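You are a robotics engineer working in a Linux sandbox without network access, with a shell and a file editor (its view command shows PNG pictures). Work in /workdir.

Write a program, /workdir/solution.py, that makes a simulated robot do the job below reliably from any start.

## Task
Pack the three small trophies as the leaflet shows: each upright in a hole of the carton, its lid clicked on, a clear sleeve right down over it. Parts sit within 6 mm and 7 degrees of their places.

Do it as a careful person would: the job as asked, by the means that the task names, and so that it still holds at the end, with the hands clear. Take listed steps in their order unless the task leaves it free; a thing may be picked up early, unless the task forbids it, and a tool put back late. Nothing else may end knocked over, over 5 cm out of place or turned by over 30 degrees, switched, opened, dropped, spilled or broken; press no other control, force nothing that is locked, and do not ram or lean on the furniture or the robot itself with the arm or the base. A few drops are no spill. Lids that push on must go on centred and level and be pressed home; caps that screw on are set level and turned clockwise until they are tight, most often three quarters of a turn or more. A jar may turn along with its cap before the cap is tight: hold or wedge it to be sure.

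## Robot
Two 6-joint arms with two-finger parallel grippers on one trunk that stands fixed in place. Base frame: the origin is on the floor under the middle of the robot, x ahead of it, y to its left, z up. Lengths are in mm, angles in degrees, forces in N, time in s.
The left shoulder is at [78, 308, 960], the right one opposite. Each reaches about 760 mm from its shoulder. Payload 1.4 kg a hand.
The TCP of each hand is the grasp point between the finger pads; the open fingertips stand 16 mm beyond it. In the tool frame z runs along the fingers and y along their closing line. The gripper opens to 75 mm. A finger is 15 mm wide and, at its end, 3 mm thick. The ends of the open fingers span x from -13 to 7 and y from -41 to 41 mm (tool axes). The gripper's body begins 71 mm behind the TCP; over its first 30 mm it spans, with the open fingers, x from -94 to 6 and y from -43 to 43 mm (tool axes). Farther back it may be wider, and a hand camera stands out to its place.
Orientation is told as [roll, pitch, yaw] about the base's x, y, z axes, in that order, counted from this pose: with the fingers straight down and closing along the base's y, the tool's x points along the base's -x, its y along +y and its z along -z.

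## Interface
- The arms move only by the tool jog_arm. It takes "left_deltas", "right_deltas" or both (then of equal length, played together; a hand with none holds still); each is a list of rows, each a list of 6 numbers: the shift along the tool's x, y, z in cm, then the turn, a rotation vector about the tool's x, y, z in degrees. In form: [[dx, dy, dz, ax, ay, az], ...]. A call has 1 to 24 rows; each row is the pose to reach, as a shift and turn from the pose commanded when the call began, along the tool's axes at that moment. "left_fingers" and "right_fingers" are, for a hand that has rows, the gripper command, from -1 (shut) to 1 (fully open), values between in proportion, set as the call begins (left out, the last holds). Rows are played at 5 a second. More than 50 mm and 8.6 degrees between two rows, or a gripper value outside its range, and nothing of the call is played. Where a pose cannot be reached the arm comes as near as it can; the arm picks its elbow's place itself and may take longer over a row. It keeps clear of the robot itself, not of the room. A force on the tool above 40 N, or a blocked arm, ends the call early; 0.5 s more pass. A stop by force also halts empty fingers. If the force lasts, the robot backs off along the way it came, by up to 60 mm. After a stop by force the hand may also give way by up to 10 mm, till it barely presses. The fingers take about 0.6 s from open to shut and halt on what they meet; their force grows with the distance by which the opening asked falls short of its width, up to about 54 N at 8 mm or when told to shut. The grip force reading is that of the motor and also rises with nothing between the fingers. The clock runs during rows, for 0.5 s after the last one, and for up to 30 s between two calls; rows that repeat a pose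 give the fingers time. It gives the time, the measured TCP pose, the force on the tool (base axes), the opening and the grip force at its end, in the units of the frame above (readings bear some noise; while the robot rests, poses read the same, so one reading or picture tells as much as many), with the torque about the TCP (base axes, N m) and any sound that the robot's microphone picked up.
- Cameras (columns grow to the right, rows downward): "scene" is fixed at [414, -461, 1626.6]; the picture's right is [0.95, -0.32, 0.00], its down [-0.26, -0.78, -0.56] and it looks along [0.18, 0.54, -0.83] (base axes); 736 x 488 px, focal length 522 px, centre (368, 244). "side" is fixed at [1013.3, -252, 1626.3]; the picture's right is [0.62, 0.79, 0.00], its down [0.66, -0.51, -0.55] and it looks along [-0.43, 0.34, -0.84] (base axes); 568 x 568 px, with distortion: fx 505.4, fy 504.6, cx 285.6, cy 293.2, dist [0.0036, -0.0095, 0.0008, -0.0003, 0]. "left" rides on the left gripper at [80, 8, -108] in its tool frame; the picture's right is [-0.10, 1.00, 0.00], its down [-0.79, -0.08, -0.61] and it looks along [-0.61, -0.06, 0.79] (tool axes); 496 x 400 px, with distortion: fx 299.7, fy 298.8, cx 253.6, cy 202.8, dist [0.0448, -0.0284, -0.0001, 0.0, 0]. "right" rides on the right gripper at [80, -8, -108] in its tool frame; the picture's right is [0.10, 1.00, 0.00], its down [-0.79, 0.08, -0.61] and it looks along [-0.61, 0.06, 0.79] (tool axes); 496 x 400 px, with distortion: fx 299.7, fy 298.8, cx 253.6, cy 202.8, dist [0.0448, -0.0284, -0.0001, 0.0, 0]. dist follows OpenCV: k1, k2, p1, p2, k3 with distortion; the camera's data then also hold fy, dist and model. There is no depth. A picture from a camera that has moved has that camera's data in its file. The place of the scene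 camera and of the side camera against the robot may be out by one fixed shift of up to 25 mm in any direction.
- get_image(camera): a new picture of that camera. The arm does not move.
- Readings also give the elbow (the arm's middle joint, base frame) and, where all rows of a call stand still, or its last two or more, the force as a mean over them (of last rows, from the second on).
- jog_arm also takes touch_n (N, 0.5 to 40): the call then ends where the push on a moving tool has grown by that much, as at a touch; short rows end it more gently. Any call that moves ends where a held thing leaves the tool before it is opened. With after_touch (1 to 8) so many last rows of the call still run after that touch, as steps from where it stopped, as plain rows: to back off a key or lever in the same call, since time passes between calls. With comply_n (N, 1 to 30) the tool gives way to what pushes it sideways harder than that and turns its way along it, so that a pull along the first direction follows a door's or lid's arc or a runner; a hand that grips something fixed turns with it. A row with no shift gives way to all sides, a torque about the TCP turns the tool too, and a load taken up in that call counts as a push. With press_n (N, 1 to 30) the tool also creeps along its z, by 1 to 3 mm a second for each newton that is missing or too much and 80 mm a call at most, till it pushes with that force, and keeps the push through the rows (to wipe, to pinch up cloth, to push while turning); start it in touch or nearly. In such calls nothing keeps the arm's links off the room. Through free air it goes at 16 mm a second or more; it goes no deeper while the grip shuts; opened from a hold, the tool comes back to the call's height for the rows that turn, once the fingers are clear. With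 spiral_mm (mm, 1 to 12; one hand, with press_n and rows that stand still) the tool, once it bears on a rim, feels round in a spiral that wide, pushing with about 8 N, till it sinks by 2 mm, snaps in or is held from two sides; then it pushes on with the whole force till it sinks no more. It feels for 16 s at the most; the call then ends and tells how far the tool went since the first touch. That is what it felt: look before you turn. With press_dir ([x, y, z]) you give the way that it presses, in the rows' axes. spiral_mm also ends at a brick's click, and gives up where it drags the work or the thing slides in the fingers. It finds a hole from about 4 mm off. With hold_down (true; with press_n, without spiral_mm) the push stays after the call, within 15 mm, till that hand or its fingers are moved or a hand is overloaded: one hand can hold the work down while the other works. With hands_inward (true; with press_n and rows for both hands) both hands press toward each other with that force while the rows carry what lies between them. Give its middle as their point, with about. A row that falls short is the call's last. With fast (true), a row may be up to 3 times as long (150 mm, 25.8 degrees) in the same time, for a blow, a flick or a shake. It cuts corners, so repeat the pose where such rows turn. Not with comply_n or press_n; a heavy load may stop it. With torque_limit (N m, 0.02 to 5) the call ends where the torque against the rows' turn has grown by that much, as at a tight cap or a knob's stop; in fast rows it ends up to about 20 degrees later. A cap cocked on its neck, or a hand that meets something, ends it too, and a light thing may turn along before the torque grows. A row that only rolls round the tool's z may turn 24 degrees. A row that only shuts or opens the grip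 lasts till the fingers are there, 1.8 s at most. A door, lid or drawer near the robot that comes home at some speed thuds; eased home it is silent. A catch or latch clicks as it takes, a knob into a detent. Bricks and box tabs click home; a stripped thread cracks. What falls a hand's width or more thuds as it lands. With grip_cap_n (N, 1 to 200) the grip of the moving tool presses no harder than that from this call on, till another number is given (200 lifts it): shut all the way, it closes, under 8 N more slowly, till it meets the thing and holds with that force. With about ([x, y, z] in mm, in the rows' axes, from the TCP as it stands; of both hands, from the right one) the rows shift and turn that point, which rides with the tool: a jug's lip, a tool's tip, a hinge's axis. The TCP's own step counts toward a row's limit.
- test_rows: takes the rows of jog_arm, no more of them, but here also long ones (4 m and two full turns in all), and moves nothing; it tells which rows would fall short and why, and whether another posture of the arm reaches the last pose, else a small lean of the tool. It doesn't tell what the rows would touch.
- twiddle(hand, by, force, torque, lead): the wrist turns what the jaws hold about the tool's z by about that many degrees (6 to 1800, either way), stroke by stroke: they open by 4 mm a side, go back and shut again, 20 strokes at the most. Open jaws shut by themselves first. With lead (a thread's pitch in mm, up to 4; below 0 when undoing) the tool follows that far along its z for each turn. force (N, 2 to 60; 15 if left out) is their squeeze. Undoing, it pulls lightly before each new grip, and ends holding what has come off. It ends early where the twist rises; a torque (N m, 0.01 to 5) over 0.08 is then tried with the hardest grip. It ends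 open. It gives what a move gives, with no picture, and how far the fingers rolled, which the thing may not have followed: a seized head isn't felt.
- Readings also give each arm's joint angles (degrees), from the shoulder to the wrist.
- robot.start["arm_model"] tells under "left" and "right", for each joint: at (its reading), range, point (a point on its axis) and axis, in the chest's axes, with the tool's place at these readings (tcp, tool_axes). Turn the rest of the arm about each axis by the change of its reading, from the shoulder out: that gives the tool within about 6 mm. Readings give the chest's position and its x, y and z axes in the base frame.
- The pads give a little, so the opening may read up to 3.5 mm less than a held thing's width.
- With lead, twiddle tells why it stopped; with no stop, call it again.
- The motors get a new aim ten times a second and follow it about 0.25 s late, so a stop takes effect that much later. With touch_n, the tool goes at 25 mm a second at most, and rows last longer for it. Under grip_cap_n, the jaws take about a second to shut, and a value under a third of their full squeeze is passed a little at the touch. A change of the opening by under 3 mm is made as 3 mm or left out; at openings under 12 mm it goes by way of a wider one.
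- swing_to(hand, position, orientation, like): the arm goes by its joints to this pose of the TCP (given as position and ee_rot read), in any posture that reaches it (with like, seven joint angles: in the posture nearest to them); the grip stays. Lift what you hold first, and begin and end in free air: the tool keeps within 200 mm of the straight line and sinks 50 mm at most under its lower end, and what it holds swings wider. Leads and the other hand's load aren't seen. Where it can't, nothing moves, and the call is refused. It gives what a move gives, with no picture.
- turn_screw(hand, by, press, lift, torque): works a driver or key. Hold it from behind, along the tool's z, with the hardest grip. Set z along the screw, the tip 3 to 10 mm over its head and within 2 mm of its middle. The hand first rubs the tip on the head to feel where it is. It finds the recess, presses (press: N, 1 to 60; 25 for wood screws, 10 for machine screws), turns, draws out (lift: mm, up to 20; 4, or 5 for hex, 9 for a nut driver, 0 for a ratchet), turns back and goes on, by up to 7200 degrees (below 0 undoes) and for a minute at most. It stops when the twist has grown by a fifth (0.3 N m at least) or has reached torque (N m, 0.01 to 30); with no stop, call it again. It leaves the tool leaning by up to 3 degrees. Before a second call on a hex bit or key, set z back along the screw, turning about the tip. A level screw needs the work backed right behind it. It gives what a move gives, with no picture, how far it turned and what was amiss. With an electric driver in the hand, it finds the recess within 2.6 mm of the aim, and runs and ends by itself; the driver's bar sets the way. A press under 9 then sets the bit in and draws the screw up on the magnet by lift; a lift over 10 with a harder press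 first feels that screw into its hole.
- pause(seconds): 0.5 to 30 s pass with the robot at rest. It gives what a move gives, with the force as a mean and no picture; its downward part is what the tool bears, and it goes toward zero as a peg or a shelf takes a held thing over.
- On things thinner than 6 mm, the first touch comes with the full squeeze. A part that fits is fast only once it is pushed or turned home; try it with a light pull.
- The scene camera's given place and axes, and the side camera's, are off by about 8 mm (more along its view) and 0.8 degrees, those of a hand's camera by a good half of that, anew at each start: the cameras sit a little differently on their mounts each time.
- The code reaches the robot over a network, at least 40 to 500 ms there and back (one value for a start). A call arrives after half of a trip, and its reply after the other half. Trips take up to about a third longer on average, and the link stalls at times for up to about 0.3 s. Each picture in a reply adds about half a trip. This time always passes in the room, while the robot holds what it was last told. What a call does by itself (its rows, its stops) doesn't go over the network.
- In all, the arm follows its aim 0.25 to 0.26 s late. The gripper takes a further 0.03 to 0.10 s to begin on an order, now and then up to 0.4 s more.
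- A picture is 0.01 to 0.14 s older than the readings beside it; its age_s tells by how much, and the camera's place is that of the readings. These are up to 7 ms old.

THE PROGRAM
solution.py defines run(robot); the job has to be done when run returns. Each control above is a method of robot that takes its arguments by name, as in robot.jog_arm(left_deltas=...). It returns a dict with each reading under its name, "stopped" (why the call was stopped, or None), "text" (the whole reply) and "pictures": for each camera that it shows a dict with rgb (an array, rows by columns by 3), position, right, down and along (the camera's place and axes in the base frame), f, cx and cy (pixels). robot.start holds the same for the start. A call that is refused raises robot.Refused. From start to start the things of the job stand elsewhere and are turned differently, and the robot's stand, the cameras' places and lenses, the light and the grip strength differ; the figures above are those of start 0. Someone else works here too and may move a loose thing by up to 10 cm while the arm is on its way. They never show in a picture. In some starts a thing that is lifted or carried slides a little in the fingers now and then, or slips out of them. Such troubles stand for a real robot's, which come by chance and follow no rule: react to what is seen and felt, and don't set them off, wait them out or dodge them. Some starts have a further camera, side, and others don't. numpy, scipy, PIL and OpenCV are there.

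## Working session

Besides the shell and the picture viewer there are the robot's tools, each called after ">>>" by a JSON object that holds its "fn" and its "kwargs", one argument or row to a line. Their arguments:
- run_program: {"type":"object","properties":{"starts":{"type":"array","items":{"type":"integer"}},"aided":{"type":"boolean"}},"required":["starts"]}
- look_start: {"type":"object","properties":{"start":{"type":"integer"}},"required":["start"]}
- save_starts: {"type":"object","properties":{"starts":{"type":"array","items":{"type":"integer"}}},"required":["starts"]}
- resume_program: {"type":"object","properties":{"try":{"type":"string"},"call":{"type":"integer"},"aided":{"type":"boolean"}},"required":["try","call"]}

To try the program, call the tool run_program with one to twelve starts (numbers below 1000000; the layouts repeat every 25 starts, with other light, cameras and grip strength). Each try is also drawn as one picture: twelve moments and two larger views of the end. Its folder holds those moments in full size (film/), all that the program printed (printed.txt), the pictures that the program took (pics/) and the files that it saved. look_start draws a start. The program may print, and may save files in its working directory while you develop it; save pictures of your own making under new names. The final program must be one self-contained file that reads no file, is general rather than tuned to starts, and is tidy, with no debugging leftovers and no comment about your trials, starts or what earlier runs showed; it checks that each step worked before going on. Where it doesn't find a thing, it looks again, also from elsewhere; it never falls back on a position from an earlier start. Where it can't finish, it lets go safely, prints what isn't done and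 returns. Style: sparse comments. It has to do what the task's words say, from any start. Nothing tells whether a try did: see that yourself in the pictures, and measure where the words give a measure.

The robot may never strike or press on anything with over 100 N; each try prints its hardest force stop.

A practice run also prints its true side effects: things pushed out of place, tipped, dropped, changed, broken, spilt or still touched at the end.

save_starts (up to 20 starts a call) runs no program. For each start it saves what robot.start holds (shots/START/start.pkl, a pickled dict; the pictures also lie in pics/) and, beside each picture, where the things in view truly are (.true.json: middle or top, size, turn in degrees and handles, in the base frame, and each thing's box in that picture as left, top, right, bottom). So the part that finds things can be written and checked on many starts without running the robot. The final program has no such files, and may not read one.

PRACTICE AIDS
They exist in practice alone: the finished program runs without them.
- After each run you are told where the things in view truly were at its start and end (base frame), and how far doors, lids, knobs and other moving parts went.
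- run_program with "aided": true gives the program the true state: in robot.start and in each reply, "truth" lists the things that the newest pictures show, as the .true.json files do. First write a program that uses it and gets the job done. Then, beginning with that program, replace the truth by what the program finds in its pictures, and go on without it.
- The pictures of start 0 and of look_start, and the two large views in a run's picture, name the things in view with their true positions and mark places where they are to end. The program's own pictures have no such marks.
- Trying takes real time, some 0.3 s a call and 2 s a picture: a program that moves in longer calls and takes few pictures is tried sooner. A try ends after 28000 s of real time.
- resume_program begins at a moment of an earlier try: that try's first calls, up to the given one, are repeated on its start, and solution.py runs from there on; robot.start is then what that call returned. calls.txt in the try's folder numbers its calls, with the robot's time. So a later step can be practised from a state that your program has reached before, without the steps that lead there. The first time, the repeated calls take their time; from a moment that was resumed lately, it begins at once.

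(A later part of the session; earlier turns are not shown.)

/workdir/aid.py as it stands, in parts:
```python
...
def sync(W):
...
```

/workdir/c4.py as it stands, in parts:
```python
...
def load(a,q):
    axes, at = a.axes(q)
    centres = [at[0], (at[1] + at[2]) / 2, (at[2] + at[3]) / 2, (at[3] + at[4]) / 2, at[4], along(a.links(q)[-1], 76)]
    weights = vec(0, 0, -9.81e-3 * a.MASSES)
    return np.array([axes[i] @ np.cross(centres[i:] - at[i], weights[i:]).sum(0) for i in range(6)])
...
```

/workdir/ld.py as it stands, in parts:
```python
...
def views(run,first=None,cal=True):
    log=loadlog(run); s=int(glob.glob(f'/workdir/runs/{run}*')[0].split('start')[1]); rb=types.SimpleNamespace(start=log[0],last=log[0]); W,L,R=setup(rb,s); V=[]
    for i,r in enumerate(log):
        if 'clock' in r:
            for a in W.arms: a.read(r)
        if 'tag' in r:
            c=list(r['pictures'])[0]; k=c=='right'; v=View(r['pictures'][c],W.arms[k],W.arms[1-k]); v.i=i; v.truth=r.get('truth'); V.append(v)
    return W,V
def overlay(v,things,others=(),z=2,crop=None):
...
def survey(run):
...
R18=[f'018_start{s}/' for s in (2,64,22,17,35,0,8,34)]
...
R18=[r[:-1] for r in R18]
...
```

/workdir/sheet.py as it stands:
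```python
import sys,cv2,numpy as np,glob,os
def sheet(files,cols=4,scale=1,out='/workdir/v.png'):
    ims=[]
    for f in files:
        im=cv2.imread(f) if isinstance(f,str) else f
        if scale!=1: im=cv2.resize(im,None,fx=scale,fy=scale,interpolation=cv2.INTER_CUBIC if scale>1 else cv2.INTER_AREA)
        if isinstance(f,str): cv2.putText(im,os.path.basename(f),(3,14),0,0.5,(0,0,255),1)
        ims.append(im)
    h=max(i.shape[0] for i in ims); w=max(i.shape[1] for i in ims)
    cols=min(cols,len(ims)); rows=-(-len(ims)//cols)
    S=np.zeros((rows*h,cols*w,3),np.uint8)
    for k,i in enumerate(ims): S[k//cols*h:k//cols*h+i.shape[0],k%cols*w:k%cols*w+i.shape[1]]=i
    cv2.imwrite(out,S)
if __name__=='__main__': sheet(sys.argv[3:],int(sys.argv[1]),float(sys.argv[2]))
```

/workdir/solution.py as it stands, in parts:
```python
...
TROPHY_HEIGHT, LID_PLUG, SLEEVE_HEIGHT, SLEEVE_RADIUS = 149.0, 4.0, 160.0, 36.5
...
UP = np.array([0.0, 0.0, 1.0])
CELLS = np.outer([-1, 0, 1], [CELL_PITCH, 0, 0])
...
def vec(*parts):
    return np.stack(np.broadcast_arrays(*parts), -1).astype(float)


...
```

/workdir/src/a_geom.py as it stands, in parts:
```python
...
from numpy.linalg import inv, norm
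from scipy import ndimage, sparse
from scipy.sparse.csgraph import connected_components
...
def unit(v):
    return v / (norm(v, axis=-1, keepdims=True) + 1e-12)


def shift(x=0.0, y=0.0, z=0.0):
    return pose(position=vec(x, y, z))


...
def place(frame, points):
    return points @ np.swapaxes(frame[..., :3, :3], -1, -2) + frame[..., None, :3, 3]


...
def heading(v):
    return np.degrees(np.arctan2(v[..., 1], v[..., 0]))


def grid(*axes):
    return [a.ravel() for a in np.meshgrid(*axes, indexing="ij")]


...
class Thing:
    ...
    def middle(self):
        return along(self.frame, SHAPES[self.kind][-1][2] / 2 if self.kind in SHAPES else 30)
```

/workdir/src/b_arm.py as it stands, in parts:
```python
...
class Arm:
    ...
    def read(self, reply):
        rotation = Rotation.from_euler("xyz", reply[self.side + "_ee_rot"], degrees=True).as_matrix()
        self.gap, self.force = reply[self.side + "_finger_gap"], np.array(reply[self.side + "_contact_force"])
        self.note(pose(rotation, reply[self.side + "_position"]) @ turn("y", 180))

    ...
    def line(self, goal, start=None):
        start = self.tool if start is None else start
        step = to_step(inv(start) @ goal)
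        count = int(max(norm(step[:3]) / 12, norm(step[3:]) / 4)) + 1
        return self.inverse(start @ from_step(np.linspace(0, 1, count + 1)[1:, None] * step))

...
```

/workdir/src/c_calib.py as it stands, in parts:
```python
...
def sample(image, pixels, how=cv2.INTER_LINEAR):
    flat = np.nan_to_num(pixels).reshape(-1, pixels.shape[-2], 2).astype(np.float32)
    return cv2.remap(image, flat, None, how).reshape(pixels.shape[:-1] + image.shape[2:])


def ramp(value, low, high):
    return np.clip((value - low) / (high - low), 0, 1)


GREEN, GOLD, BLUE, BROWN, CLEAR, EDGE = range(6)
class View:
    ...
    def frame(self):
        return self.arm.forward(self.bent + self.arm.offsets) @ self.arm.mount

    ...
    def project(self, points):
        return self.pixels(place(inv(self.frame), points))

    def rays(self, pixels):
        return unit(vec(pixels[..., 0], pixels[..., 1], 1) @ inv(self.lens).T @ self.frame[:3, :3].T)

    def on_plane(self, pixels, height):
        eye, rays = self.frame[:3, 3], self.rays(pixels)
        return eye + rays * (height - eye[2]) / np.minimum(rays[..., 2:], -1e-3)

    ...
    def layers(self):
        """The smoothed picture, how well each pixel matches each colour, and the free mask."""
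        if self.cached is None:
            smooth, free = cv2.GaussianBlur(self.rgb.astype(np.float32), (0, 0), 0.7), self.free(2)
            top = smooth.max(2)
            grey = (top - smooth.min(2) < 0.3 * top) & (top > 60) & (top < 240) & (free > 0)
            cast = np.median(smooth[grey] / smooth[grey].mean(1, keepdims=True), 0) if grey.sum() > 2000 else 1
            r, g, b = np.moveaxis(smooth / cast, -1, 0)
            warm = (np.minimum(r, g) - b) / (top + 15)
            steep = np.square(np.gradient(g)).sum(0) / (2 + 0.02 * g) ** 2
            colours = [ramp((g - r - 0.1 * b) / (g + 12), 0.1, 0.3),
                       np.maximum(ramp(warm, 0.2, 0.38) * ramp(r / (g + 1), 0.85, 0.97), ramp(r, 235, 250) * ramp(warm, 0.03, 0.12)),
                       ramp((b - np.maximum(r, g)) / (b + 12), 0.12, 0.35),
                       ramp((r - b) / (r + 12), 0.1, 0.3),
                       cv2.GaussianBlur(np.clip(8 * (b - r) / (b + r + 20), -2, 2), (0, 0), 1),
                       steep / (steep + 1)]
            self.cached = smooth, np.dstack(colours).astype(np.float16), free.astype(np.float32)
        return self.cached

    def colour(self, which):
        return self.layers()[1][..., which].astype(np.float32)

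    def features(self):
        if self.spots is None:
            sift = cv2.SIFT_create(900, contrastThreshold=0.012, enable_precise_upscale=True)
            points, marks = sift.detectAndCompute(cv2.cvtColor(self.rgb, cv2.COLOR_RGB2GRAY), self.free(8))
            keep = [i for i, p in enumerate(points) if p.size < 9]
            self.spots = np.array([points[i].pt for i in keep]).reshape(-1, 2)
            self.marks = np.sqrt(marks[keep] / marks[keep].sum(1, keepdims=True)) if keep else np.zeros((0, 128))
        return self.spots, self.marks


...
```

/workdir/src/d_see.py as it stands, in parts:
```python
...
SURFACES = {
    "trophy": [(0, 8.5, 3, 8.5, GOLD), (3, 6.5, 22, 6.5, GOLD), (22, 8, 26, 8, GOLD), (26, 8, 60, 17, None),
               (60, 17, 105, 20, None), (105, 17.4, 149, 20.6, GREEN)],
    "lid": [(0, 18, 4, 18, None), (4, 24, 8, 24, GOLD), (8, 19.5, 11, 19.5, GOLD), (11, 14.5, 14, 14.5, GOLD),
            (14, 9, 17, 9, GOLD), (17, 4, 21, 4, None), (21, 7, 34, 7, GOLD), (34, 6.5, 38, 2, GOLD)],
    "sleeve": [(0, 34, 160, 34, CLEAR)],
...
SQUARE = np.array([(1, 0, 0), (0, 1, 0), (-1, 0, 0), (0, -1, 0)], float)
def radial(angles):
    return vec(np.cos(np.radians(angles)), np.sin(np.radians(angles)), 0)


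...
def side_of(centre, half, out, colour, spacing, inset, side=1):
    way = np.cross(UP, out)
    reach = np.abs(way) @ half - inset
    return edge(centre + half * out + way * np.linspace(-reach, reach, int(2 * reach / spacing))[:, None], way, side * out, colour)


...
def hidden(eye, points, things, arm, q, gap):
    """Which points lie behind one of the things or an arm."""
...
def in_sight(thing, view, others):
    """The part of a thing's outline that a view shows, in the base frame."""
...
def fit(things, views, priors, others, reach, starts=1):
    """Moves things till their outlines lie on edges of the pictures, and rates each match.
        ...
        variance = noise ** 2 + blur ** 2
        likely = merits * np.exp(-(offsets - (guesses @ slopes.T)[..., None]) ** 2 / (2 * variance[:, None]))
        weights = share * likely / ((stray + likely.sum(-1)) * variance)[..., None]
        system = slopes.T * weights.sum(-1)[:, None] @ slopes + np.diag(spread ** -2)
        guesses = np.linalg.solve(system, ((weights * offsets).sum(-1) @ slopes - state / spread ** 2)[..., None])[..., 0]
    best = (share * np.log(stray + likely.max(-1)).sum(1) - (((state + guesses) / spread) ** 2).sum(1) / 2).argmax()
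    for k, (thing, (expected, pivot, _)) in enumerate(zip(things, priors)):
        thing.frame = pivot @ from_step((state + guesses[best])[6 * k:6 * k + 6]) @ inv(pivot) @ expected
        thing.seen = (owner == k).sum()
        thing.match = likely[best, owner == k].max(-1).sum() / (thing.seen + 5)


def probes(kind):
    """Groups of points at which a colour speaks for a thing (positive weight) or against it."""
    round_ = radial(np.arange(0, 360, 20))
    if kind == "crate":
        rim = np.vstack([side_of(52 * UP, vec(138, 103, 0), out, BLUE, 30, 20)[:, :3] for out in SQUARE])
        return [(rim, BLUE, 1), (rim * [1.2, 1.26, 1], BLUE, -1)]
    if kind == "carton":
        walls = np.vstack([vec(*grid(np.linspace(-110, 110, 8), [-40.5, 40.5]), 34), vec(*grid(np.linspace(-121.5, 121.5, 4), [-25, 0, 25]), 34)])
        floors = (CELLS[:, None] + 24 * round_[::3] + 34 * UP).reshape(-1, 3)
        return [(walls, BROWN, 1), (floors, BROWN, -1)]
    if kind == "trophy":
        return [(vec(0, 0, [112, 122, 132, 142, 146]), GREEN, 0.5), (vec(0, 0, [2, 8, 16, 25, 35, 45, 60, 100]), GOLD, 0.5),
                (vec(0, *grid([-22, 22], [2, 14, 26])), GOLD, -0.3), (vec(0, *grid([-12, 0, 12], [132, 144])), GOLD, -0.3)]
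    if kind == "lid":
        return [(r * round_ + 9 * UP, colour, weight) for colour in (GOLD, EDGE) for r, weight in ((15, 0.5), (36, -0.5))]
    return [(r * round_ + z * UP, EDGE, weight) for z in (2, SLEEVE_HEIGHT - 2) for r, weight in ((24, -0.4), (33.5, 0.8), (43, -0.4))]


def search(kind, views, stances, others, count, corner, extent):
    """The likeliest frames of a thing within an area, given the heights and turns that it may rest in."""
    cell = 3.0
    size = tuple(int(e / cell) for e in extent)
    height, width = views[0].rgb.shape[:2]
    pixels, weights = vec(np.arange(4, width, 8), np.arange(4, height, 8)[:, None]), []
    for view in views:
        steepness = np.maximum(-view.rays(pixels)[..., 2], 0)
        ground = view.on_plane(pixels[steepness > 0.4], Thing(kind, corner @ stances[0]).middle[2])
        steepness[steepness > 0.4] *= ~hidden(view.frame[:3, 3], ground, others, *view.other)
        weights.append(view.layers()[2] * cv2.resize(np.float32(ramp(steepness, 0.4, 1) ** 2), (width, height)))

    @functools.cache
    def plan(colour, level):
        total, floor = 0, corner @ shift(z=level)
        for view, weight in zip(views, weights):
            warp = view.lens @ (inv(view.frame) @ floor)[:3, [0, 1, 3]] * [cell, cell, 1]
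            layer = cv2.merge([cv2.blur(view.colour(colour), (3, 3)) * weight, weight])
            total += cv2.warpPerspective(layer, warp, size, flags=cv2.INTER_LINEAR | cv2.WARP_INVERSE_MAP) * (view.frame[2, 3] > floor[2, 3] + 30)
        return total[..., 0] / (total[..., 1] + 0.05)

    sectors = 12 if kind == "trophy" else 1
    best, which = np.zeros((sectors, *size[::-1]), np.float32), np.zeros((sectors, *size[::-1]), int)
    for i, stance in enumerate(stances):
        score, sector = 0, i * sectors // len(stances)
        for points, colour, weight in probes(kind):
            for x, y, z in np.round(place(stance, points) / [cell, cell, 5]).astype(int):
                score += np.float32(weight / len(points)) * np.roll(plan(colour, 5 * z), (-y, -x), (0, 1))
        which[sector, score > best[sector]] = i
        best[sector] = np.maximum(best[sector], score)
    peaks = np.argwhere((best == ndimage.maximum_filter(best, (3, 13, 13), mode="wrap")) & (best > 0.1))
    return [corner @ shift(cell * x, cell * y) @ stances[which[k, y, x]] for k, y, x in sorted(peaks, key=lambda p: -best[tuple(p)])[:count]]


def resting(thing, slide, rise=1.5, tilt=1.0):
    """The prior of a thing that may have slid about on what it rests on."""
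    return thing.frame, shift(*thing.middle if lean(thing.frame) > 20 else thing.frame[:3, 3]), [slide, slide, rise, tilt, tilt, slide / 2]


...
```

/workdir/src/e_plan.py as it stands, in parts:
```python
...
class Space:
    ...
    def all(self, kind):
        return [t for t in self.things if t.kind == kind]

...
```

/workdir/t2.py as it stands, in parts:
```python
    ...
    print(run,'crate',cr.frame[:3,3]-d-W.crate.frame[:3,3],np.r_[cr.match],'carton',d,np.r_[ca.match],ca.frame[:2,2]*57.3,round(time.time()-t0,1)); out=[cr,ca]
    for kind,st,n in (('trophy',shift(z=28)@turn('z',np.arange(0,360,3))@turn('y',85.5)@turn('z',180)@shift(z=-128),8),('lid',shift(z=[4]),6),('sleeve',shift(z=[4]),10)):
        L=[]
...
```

View /workdir/v.png

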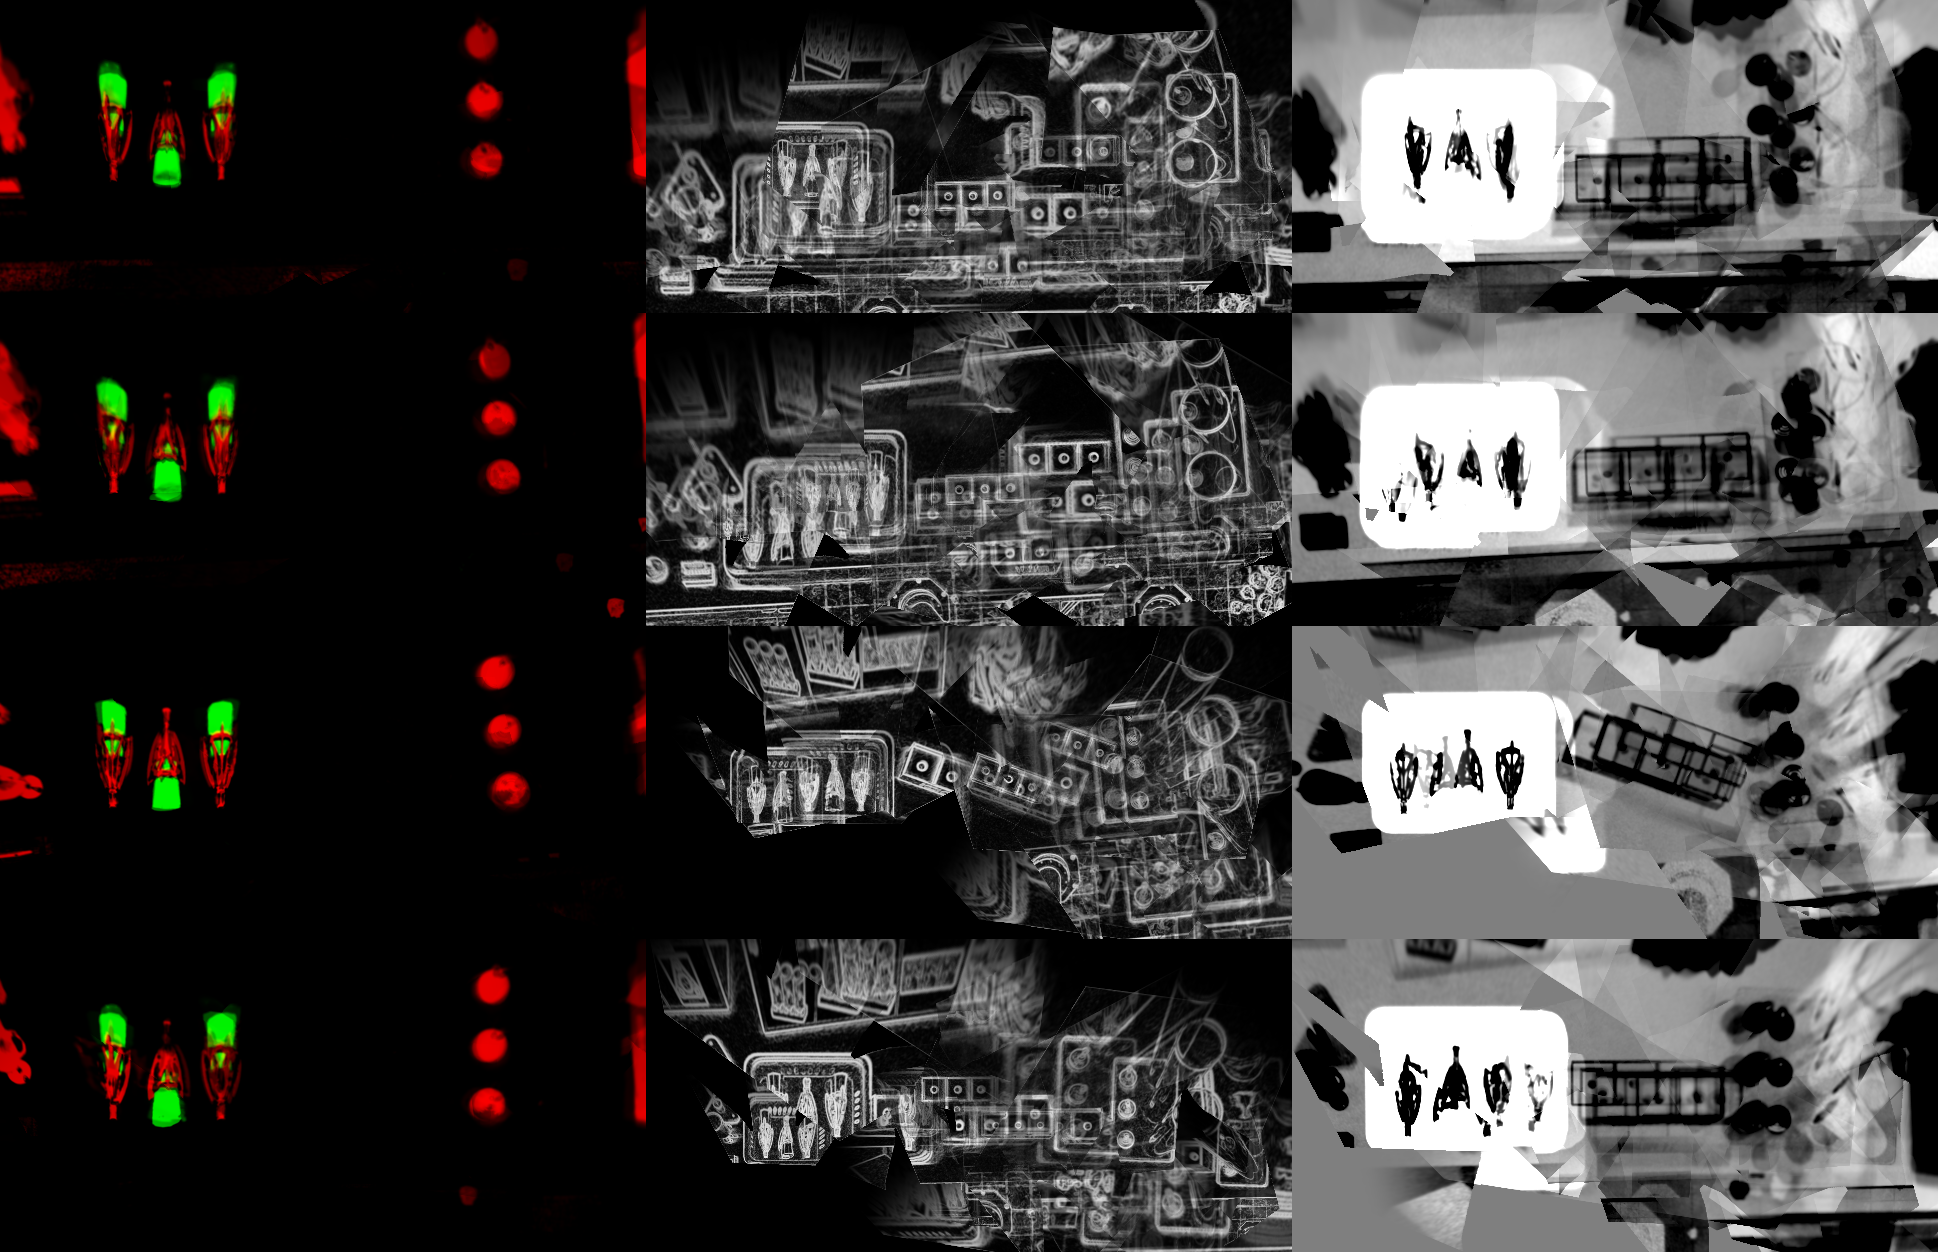

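```bash
cd /workdir && cat > ed.py <<'EOF'
def sub(path, old, new, count=1):
    path={'a':'a_geom','b':'b_arm','c':'c_calib','d':'d_see','e':'e_plan','f':'f_look','g':'g_job'}[path]; path=f'/workdir/src/{path}.py'
    s=open(path).read(); assert old in s, (path, old); open(path,'w').write(s.replace(old,new,count))
def block(path, start, end, new):
    p={'a':'a_geom','b':'b_arm','c':'c_calib','d':'d_see','e':'e_plan','f':'f_look','g':'g_job'}[path]; p=f'/workdir/src/{p}.py'
    s=open(p).read(); i=s.index(start); j=s.index(end,i+1) if end else len(s); open(p,'w').write(s[:i]+new+s[j:])
EOF
python3 - <<'EOF'
from ed import *
sub('c','''            steep = np.square(np.gradient(g)).sum(0) / (2 + 0.02 * g) ** 2\n''','')
sub('c',''', (0, 0), 1),
                       steep / (steep + 1)]''',''', (0, 0), 1)]''')
sub('c','''    def features(self):''','''    def edges(self):
        """For each pixel a complex number: how clear an edge is there, and twice the heading of its level normal."""
        green = self.layers()[0][..., 1]
        (rows, columns), (down, right) = np.indices(green.shape), np.gradient(green)
        normal = vec(right, down, -right * columns - down * rows) @ (self.lens @ self.frame[:3, :3].T @ [1, 1j, 0])
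        steep = right ** 2 + down ** 2
        return steep / (steep + (1 + 0.01 * green) ** 2) * normal ** 2 / (np.abs(normal) ** 2 + 1e-9)

    def features(self):''')
block('d','def probes(','    sectors = ','''def probes(kind):
    """Groups of points at which a colour speaks for a thing (positive weight) or against it."""
    round_ = radial(np.arange(0, 360, 12))
    across = (round_ @ [1, -1j, 0]) ** 2
    if kind == "crate":
        rim = np.vstack([side_of(52 * UP, vec(138, 103, 0), out, BLUE, 30, 20)[:, :3] for out in SQUARE])
        return [(rim, BLUE, 1), (rim * [1.2, 1.26, 1], BLUE, -1)]
    if kind == "carton":
        walls = np.vstack([vec(*grid(np.linspace(-110, 110, 8), [-40.5, 40.5]), 30), vec(*grid(np.linspace(-121.5, 121.5, 4), [-25, 0, 25]), 30)])
        return [(walls, BROWN, 1), ((CELLS[:, None] + 24 * round_[::5] + 30 * UP).reshape(-1, 3), BROWN, -1)]
    if kind == "trophy":
        heights, widths = np.array([2, 12, 24, 38, 52, 66, 80, 100]), np.array([4, 3, 4, 8, 13, 16, 18, 17])
        return [(vec(0, *grid([-12, 0, 12], [110, 128, 145])), GREEN, 0.7), (vec(0, [-30, -30, -10, 10, 30, 30], [120, 145, 160, 160, 145, 120]), GREEN, -0.4),
                *[(vec(0, s * widths, heights), BROWN, 0.3) for s in (-1, 0, 1)], *[(vec(0, s * (widths + 17), heights), BROWN, -0.3) for s in (-1, 1)]]
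    if kind == "lid":
        return [(14 * round_[::2] + 10 * UP, GOLD, 0.7), (36 * round_[::2] + 10 * UP, GOLD, -0.7), (23 * round_ + 5 * UP, EDGE, across)]
    return [(33.5 * round_ + z * UP, EDGE, across) for z in (1, 55, 105, SLEEVE_HEIGHT - 2)]


def search(kind, views, stances, others, count, corner, extent):
    """The likeliest frames of a thing within an area, given the heights and turns that it may rest in."""
    cell = 3.0
    size = tuple(int(e / cell) for e in extent)
    height, width = views[0].rgb.shape[:2]
    pixels, weights = vec(np.arange(4, width, 8), np.arange(4, height, 8)[:, None]), {}
    for view in views:
        steepness = np.maximum(-view.rays(pixels)[..., 2], 0)
        ground = view.on_plane(pixels[steepness > 0.4], corner[2, 3] + 25)
        steepness[steepness > 0.4] *= ~hidden(view.frame[:3, 3], ground, others, *view.other)
        weights[view] = view.layers()[2] * cv2.resize(np.float32(ramp(steepness, 0.3, 1) ** 2), (width, height))

    @functools.cache
    def layer(view, colour):
        values = view.edges() if colour == EDGE else view.colour(colour)
        return cv2.blur(np.float32(vec(values.real, values.imag, 1)), (3, 3)) * weights[view][..., None]

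    @functools.cache
    def plan(colour, level):
        total, floor = 0, corner @ shift(z=level)
        for view in views:
            warp = view.lens @ (inv(view.frame) @ floor)[:3, [0, 1, 3]] * [cell, cell, 1]
            above = view.frame[2, 3] > floor[2, 3] + 30
            total += cv2.warpPerspective(layer(view, colour), warp, size, flags=cv2.INTER_LINEAR | cv2.WARP_INVERSE_MAP) * above
        return (total[..., 0] + 1j * total[..., 1]) / (total[..., 2] + (0.5 if colour == EDGE else 0.1))

''')
sub('d','''            for x, y, z in np.round(place(stance, points) / [cell, cell, 5]).astype(int):
                score += np.float32(weight / len(points)) * np.roll(plan(colour, 5 * z), (-y, -x), (0, 1))''','''            shares = np.full(len(points), weight / len(points), np.complex64)
            for (x, y, z), share in zip(np.round(place(stance, points) / [cell, cell, 5]).astype(int), shares):
                score += np.roll((share * plan(colour, 5 * z)).real, (-y, -x), (0, 1))''')
EOF
sed -i 's/(1\.2),(970,470)//; s/shift(z=-128),8)/shift(z=-128),5)/; s/shift(z=\[4\]),6)/shift(z=[4]),5)/; s/shift(z=\[4\]),10)/shift(z=[4]),7)/' t2.py; python3 t2.py | sed 's/  */ /g; s/\[[^]]*\]//g'
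```

```text
018_start2 crate   carton    3.8
 trophy 0.48 262  | 0.48 267  | 0.45 298  | 0.24 295 X | 0.24 272 X 5.2
 lid 0.46 367  | 0.52 302  | 0.67 222  | 0.22 116 X | 0.18 190 X 6.5
 sleeve 0.19 304 X | 0.16 332 X | 0.15 221 X | 0.13 301 X | 0.22 277 X | 0.21 297 X | 0.21 189 X 7.7
018_start64 crate   carton    3.8
 trophy 0.41 317  | 0.42 279  | 0.34 226  | 0.33 190 X | 0.31 172 X 5.1
 lid 0.45 248  | 0.40 266  | 0.45 298  | 0.20 286 X | 0.16 204 X 6.4
 sleeve 0.20 326 X | 0.15 132 X | 0.16 175 X | 0.20 285 X | 0.16 305 X | 0.09 90 X | 0.18 302 X 7.6
018_start22 crate   carton    3.8
 trophy 0.46 430  | 0.49 221  | 0.40 306  | 0.05 15 X | 0.04 82 X 5.1
 lid 0.49 341  | 0.15 165 X | 0.39 311  | 0.00 0 X | 0.15 261 X 6.2
 sleeve 0.11 406 X | 0.16 475 X | 0.14 442 X | 0.09 438 X | 0.06 77 X | 0.21 302 X | 0.18 462 X 7.6
018_start17 crate   carton    4.0
 trophy 0.46 319  | 0.37 246  | 0.39 330  | 0.17 250 X | 0.14 63 X 5.4
 lid 0.16 115 X | 0.21 202 X | 0.57 14 X | 0.51 257  | 0.17 276 X 6.6
 sleeve 0.05 364 X | 0.06 352 X | 0.13 220 X | 0.10 404 X | 0.16 270 X | 0.08 363 X | 0.13 184 X 7.9
018_start35 crate   carton    3.9
 trophy 0.50 353  | 0.46 299  | 0.38 339  | 0.26 263 X | 0.26 195 X 5.3
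 lid 0.20 180 X | 0.42 308  | 0.49 263  | 0.08 174 X | 0.16 283 X 6.5
 sleeve 0.16 508 X | 0.18 479 X | 0.13 405 X | 0.16 318 X | 0.11 409 X | 0.14 459 X | 0.11 200 X 8.0
018_start0 crate   carton    4.0
 trophy 0.36 339  | 0.42 383  | 0.51 231  | 0.29 220 X | 0.25 104 X 5.5
 lid 0.23 59 X | 0.25 242 X | 0.49 387  | 0.29 192 X | 0.20 327 X 6.8
 sleeve 0.17 475 X | 0.17 505 X | 0.17 478 X | 0.14 303 X | 0.20 309 X | 0.04 117 X | 0.19 395 X 8.1
018_start8 crate   carton    4.0
 trophy 0.46 364  | 0.39 336  | 0.41 250  | 0.00 0 X | 0.26 238 X 5.4
 lid 0.29 67 X | 0.11 164 X | 0.54 398  | 0.46 345  | 0.12 215 X 6.8
 sleeve 0.12 389 X | 0.09 351 X | 0.15 394 X | 0.12 450 X | 0.17 451 X | 0.26 231 X | 0.13 444 X 8.3
018_start34 crate   carton    4.2
 trophy 0.60 296  | 0.46 210  | 0.32 239  | 0.17 205 X | 0.27 237 X 5.7
 lid 0.41 314  | 0.47 332  | 0.21 76 X | 0.57 351  | 0.31 167 X 7.0
 sleeve 0.17 241 X | 0.17 331 X | 0.14 292 X | 0.08 21 X | 0.16 226 X | 0.16 199 X | 0.08 164 X 8.3
```

```bash
cd /workdir && python3 - <<'EOF'
from ed import *
sub('d','''            shares = np.full(len(points), weight / len(points), np.complex64)''','''            turned = np.exp(-2j * np.radians(heading((corner @ stance)[:3, 0]))) if colour == EDGE else 1
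            shares = np.full(len(points), turned * weight / len(points), np.complex64)''')
EOF
python3 t2.py | sed 's/  */ /g; s/\[[^]]*\]//g' | grep -v trophy
```

```text
018_start2 crate   carton    4.2
 lid 0.67 223  | 0.52 302  | 0.46 367  | 0.21 122 X | 0.19 190 X 7.2
 sleeve 0.47 336  | 0.39 363  | 0.17 240 X | 0.17 355 X | 0.14 68 X | 0.18 222 X | 0.14 395 X 8.6
018_start64 crate   carton    4.2
 lid 0.45 299  | 0.46 250  | 0.39 266  | 0.17 185 X | 0.27 203 X 7.1
 sleeve 0.39 310  | 0.14 401 X | 0.37 349  | 0.16 365 X | 0.13 304 X | 0.20 320 X | 0.09 52 X 8.6
018_start22 crate   carton    4.2
 lid 0.49 342  | 0.39 311  | 0.40 478  | 0.00 0 X | 0.15 165 X 7.0
 sleeve 0.45 493  | 0.42 425  | 0.40 475  | 0.18 187 X | 0.15 404 X | 0.21 165 X | 0.13 372 X 8.6
018_start17 crate   carton    4.3
 lid 0.59 194  | 0.48 182  | 0.51 257  | 0.05 9 X | 0.56 14 X 7.0
 sleeve 0.41 363  | 0.29 279  | 0.17 304 X | 0.14 78 X | 0.11 351 X | 0.17 322 X | 0.20 243 X 8.3
018_start35 crate   carton    4.1
 lid 0.42 309  | 0.50 260  | 0.34 379  | 0.16 163 X | 0.18 155 X 6.9
 sleeve 0.46 403  | 0.40 443  | 0.14 421 X | 0.20 459 X | 0.03 55 X | 0.21 464 X | 0.13 131 X 8.3
018_start0 crate   carton    4.1
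 lid 0.49 387  | 0.57 265  | 0.39 362  | 0.21 57 X | 0.15 77 X 7.0
 sleeve 0.43 364  | 0.37 418  | 0.17 458 X | 0.42 526  | 0.23 267 X | 0.17 510 X | 0.21 416 X 8.6
018_start8 crate   carton    4.2
 lid 0.62 373  | 0.54 398  | 0.46 345  | 0.31 72 X | 0.21 65 X 6.9
 sleeve 0.38 435  | 0.33 447  | 0.13 450 X | 0.12 445 X | 0.09 103 X | 0.10 441 X | 0.09 90 X 8.3
018_start34 crate   carton    3.9
 lid 0.57 351  | 0.41 314  | 0.47 332  | 0.22 68 X | 0.31 145 X 6.7
 sleeve 0.36 346  | 0.27 405  | 0.20 336 X | 0.13 241 X | 0.14 444 X | 0.16 385 X | 0.35 416  8.0
```

```bash
cd /workdir && python3 - <<'EOF'
from ed import *
sub('d','''        thing.seen = (owner == k).sum()
        thing.match = likely[best, owner == k].max(-1).sum() / (thing.seen + 5)''','''        normals, hits = slopes[owner == k, 6 * k:6 * k + 3], likely[best, owner == k].max(-1)
        # The match is that of the direction in which the outline fits worst.
        met = normals.T * hits @ normals + 8 * np.eye(3) * hits.sum() / (len(hits) + 20)
        thing.seen, thing.match = len(hits), linalg.eigvalsh(met, normals.T @ normals + 8 * np.eye(3))[0]''')
sub('a','from scipy import ndimage','from scipy import linalg, ndimage')
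EOF
python3 t2.py | sed 's/  */ /g; s/\[[^]]* [^]]*\]//g'
```

```text
018_start2 crate  [0.94] carton  [0.56]  4.2
 trophy 0.44 262  | 0.37 267  | 0.38 298  | 0.21 295 X | 0.16 272 X 5.7
 lid 0.61 223  | 0.45 302  | 0.39 367  | 0.16 122 X | 0.16 190 X 7.1
 sleeve 0.43 336  | 0.35 363  | 0.13 240 X | 0.13 355 X | 0.12 68 X | 0.13 222 X | 0.09 395 X 8.5
018_start64 crate  [0.85] carton  [0.58]  4.1
 trophy 0.34 317  | 0.36 279  | 0.27 226  | 0.24 190 X | 0.19 172 X 5.6
 lid 0.37 299  | 0.25 250  | 0.23 266  | 0.11 185 X | 0.20 203 X 6.9
 sleeve 0.34 310  | 0.08 401 X | 0.29 349  | 0.10 365 X | 0.11 304 X | 0.19 320 X | 0.04 52 X 8.4
018_start22 crate  [0.92] carton  [0.59]  4.1
 trophy 0.39 430  | 0.41 221  | 0.34 306  | 0.03 15 X | 0.02 82 X 5.5
 lid 0.36 342  | 0.30 311  | 0.23 478  | 0.00 0 X | 0.06 165 X 6.8
 sleeve 0.42 493  | 0.38 425  | 0.35 475  | 0.16 187 X | 0.09 404 X | 0.18 165 X | 0.12 372 X 8.3
018_start17 crate  [0.9] carton  [0.52]  4.2
 trophy 0.42 319  | 0.29 246  | 0.32 330  | 0.14 250 X | 0.09 63 X 5.6
 lid 0.47 194  | 0.43 182  | 0.46 257  | 0.03 9 X | 0.31 14 X 6.7
 sleeve 0.39 363  | 0.24 279  | 0.07 304 X | 0.04 78 X | 0.06 351 X | 0.10 322 X | 0.15 243 X 8.0
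018_start35 crate  [0.91] carton  [0.58]  4.0
 trophy 0.44 353  | 0.43 299  | 0.33 339  | 0.21 263 X | 0.19 195 X 5.5
 lid 0.30 309  | 0.43 260  | 0.22 379  | 0.11 163 X | 0.16 155 X 6.8
 sleeve 0.39 403  | 0.35 443  | 0.11 421 X | 0.13 459 X | 0.02 55 X | 0.13 464 X | 0.10 131 X 8.2
018_start0 crate  [0.92] carton  [0.58]  4.2
 trophy 0.28 339  | 0.37 383  | 0.43 231  | 0.23 220 X | 0.21 104 X 5.7
 lid 0.39 387  | 0.35 265  | 0.25 362  | 0.14 57 X | 0.11 77 X 7.0
 sleeve 0.40 364  | 0.34 418  | 0.13 458 X | 0.34 526  | 0.20 267 X | 0.11 510 X | 0.12 416 X 8.6
018_start8 crate  [0.71] carton  [0.36]  4.0
 trophy 0.41 364  | 0.32 336  | 0.31 250  | 0.00 0 X | 0.22 238 X 5.4
 lid 0.51 373  | 0.44 398  | 0.38 345  | 0.18 72 X | 0.16 65 X 6.7
 sleeve 0.33 435  | 0.29 447  | 0.09 450 X | 0.08 445 X | 0.04 103 X | 0.08 441 X | 0.04 90 X 8.1
018_start34 crate  [0.86] carton  [0.54]  3.9
 trophy 0.55 296  | 0.38 210  | 0.25 239  | 0.14 205 X | 0.16 237 X 5.2
 lid 0.47 351  | 0.25 314  | 0.35 332  | 0.17 68 X | 0.22 145 X 6.5
 sleeve 0.31 346  | 0.22 405  | 0.16 336 X | 0.08 241 X | 0.09 444 X | 0.11 385 X | 0.29 416  7.9
```

```bash
cd /workdir && cat > t4.py <<'EOF'
exec(open('ld.py').read())
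c=[]
for run in R18:
    W,V=survey(run); T=[Thing(*t) for t in pickle.load(open(f'/tmp/th_{run}.pkl','rb'))]
    for t in T:
        if t.kind=='lid':
            for v in V[12:]:
                if len(in_sight(t,v,T)[0])>45:
                    e=v.frame[:3,3]-t.middle; c.append((norm(e),e[2]/norm(e),overlay(v,[t],T,6,380)))
c.sort(key=lambda a:a[0]*(.5+a[1])); print([(int(a[0]),round(a[1],2)) for a in c[:15]])
sheet([a[2] for a in c[:15]],5)
EOF
python3 t4.py
```

```text
[(225, np.float64(0.52)), (274, np.float64(0.44)), (296, np.float64(0.4)), (271, np.float64(0.49)), (257, np.float64(0.65)), (358, np.float64(0.34)), (347, np.float64(0.37)), (259, np.float64(0.68)), (376, np.float64(0.31)), (320, np.float64(0.51)), (355, np.float64(0.41)), (327, np.float64(0.53)), (349, np.float64(0.48)), (439, np.float64(0.33)), (357, np.float64(0.54))]
```

View /workdir/v.png

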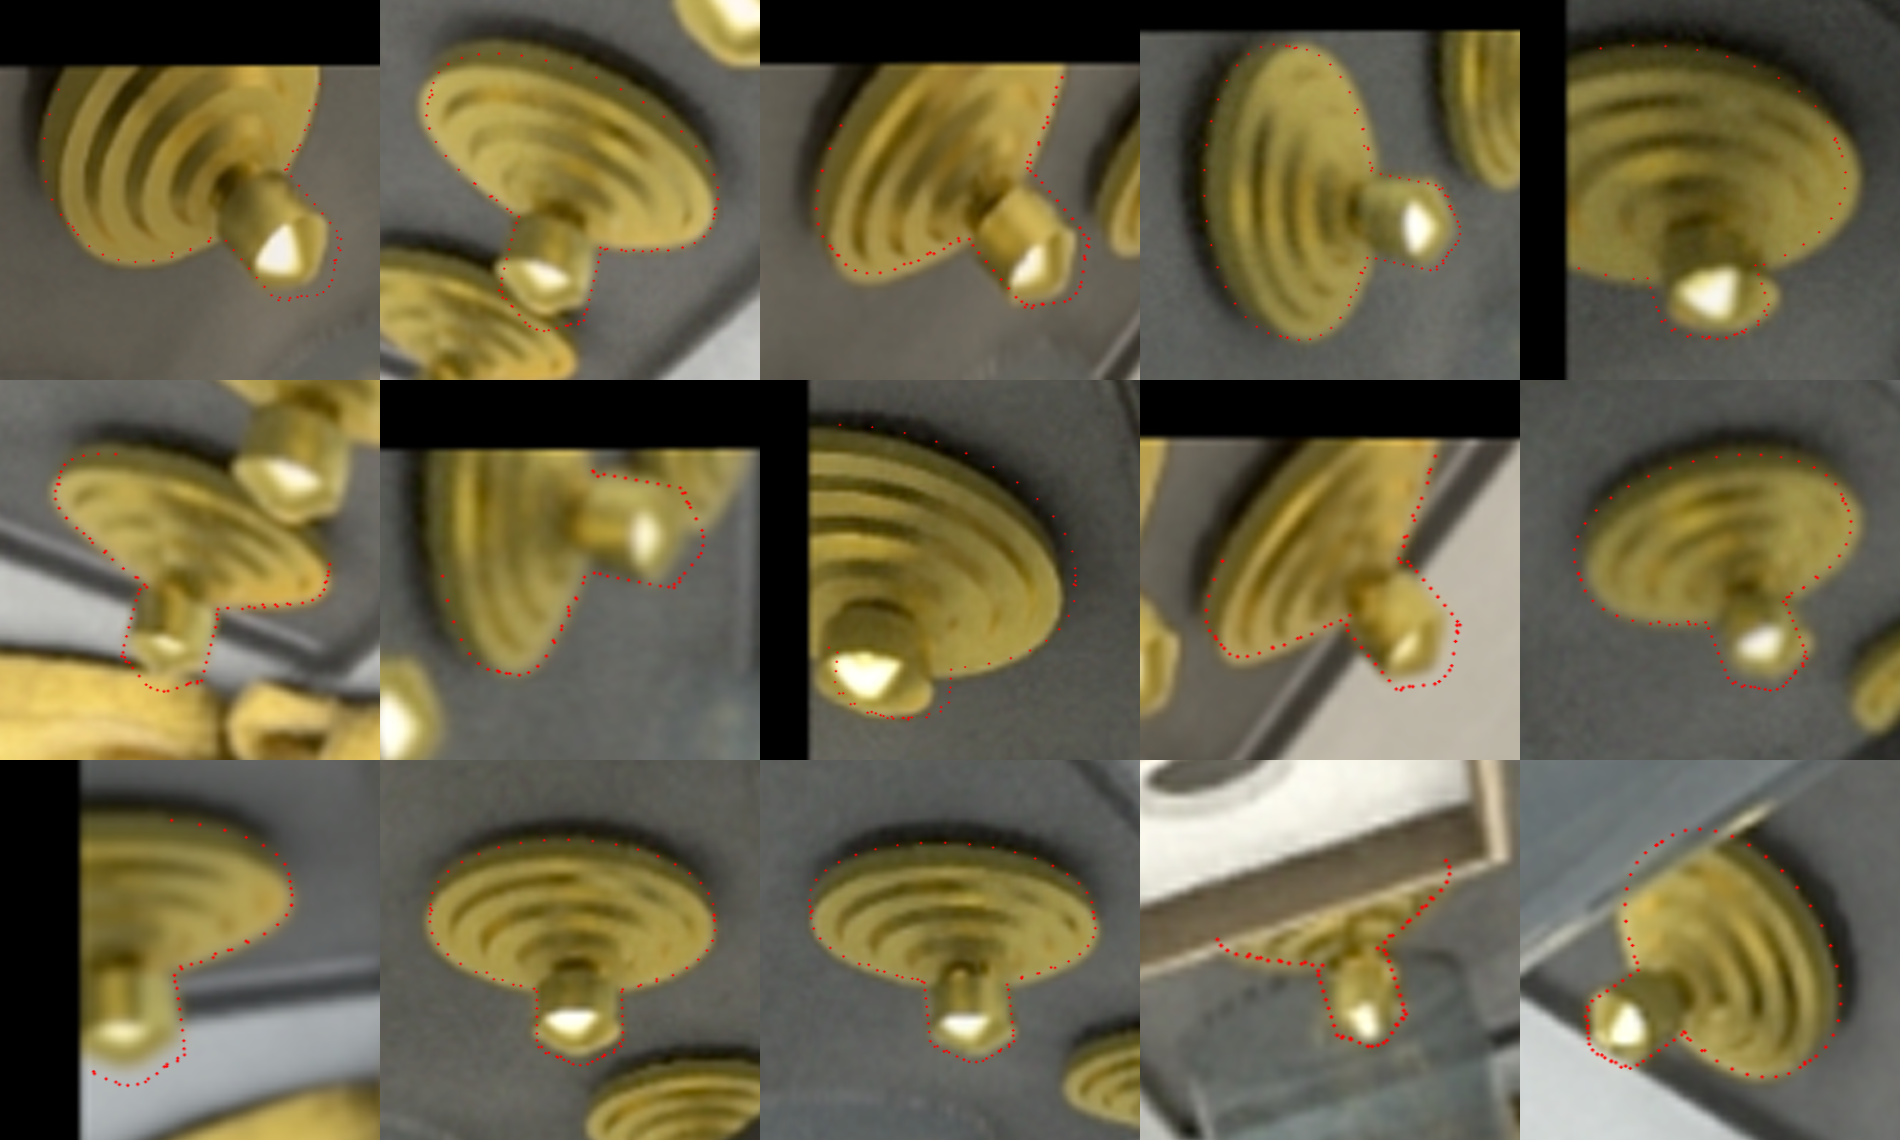

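```bash
cd /workdir && cat > t5.py <<'EOF'
exec(open('ld.py').read())
kind=sys.argv[1]; D=[]
for run in R18:
    W,V=survey(run); T=[Thing(*t) for t in pickle.load(open(f'/tmp/th_{run}.pkl','rb'))]; sync(W); D.append((W,V[12:],T))
P,mk={'lid':(dict(d0=4,d1=8,R=24,s1=3,r1=19.5,r2=14.5,r3=9,k0=21,k1=34,kr=7,tr=2,top=38),
  lambda d0,d1,R,s1,r1,r2,r3,k0,k1,kr,tr,top:[(0,18,d0,18,None),(d0,R,d1,R,GOLD),(d1,r1,d1+s1,r1,GOLD),(d1+s1,r2,d1+2*s1,r2,GOLD),(d1+2*s1,r3,d1+3*s1,r3,GOLD),(d1+3*s1,4,k0,4,None),(k0,kr,k1,kr,GOLD),(k1,kr-.5,top,tr,GOLD)]),
 'trophy':(dict(f0=0,f1=3,fr=8.5,s0=6.5,s1=6.5,c0=22,c1=26,cr=8,g0=105,r0=17.4,r1=20.6),
  lambda f0,f1,fr,s0,s1,c0,c1,cr,g0,r0,r1:[(f0,fr,f1,fr,GOLD),(f1,s0,c0,s1,GOLD),(c0,cr,c1,cr,GOLD),(c1,8,60,17,None),(60,17,g0,20,None),(g0,r0,149,r1,GREEN)]),
 'sleeve':(dict(r=34,h=160),lambda r,h:[(0,r,h,r,CLEAR)])}[kind]
def ev():
    SURFACES[kind]=mk(**P); s=[]; dz=[]
    if any(x[2]-x[0]<2 for x in SURFACES[kind]): return 0,0
    for W,V,T in D:
        for t in T:
            if t.kind==kind:
                fit([t],[v for v in V if norm(v.frame[:3,3]-t.middle)<420],[resting(t,5,8,2 if kind=='trophy' else .05)],T[:2],4); s.append(t.match)
                u=min(W.all(kind),key=lambda u:norm(u.middle-t.middle)); dz.append(t.middle[2]-u.middle[2])
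    return np.mean(s),np.mean(dz)
ev(); best=ev()[0]; print(best)
for step in (.8,.4,.3):
  for n in P:
    for sg in (1,-1):
        moved=False
        while True:
            P[n]+=sg*step; e,dz=ev()
            if e>best+5e-4: best=e; bz=dz; moved=True
            else: P[n]-=sg*step; break
        if moved: break
  print(round(best,4),round(bz,2),{k:round(v,2) for k,v in P.items()},flush=True)
EOF
export OMP_NUM_THREADS=1 OPENBLAS_NUM_THREADS=1; (python3 t5.py lid > /tmp/o1; python3 t5.py sleeve > /tmp/o3) & python3 t5.py trophy > /tmp/o2; wait; cat /tmp/o1 /tmp/o2 /tmp/o3
```

```text
0.3832737884684188
0.4028 -1.95 {'d0': 4.0, 'd1': 9.6, 'R': 24.0, 's1': 3.0, 'r1': 19.5, 'r2': 14.5, 'r3': 9.0, 'k0': 21.0, 'k1': 34.0, 'kr': 7.0, 'tr': 2.0, 'top': 38.0}
0.4028 -1.95 {'d0': 4.0, 'd1': 9.6, 'R': 24.0, 's1': 3.0, 'r1': 19.5, 'r2': 14.5, 'r3': 9.0, 'k0': 21.0, 'k1': 34.0, 'kr': 7.0, 'tr': 2.0, 'top': 38.0}
0.4028 -1.95 {'d0': 4.0, 'd1': 9.6, 'R': 24.0, 's1': 3.0, 'r1': 19.5, 'r2': 14.5, 'r3': 9.0, 'k0': 21.0, 'k1': 34.0, 'kr': 7.0, 'tr': 2.0, 'top': 38.0}
0.3722462343996152
0.4605 0.56 {'f0': 0.8, 'f1': 3.0, 'fr': 4.5, 's0': 5.7, 's1': 6.5, 'c0': 23.6, 'c1': 26.0, 'cr': 4.8, 'g0': 107.4, 'r0': 18.2, 'r1': 21.4}
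0.4792 0.54 {'f0': 0.4, 'f1': 2.6, 'fr': 4.5, 's0': 5.7, 's1': 5.7, 'c0': 24.0, 'c1': 26.0, 'cr': 4.8, 'g0': 107.8, 'r0': 17.8, 'r1': 21.4}
0.4792 0.54 {'f0': 0.4, 'f1': 2.6, 'fr': 4.5, 's0': 5.7, 's1': 5.7, 'c0': 24.0, 'c1': 26.0, 'cr': 4.8, 'g0': 107.8, 'r0': 17.8, 'r1': 21.4}
0.32858468086595083
0.3398 -2.33 {'r': 34.8, 'h': 160.8}
0.3398 -2.33 {'r': 34.8, 'h': 160.8}
0.3398 -2.33 {'r': 34.8, 'h': 160.8}
```

```bash
cd /workdir && cat >> ld.py <<'EOF'
def sideimg(t,v,H,R,k=8):
    eye=place(inv(t.frame),v.frame[:3,3])[0]; s=unit(np.cross(UP,eye)); h,r=np.meshgrid(np.arange(-8,H+8,1/k),np.arange(-R,R,1/k))
    u=v.project(place(t.frame,r[...,None]*s+h[...,None]*UP)); w=sample(v.layers()[2],u)[...,None]*np.exp(-((h-eye[2])/norm(eye[:2])/.3)**2)[...,None]
    return np.dstack([sample(v.rgb.astype(np.float32),u)[...,::-1]*w,w])
def sideshow(tot,kind,H,R,k=8):
    im=np.uint8(255*np.clip(tot[...,:3]/(tot[...,3:]+1e-6)/255,0,1)**.7)
    for z0,r0,z1,r1,c in SURFACES[kind]:
        for s in (-1,1): cv2.line(im,(int((z0+8)*k),int((R+s*r0)*k)),(int((z1+8)*k),int((R+s*r1)*k)),(0,0,255) if c is not None else (255,255,255),1)
    for z in range(0,H+1,10): cv2.putText(im,str(z),(int((z+8)*k),14),0,.45,(255,255,255)); cv2.line(im,(int((z+8)*k),0),(int((z+8)*k),30),(255,255,255))
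    return im
EOF
cat > t4.py <<'EOF'
exec(open('ld.py').read())
tot=0
for run in R18:
    W,V=survey(run); T=[Thing(*t) for t in pickle.load(open(f'/tmp/th_{run}.pkl','rb'))]
    for t in T:
        if t.kind=='trophy':
            for v in V[12:]:
                if len(in_sight(t,v,T)[0])>70 and norm(v.frame[:3,3]-t.middle)<330:
                    u=Thing('trophy',t.frame); fit([u],[v],[resting(u,1.2,1.2,.5)],T[:2],4); tot=tot+sideimg(u,v,150,34,11)
sheet([sideshow(tot,'trophy',150,34,11)],1)
EOF
python3 t4.py
```

```text
(no output)
```

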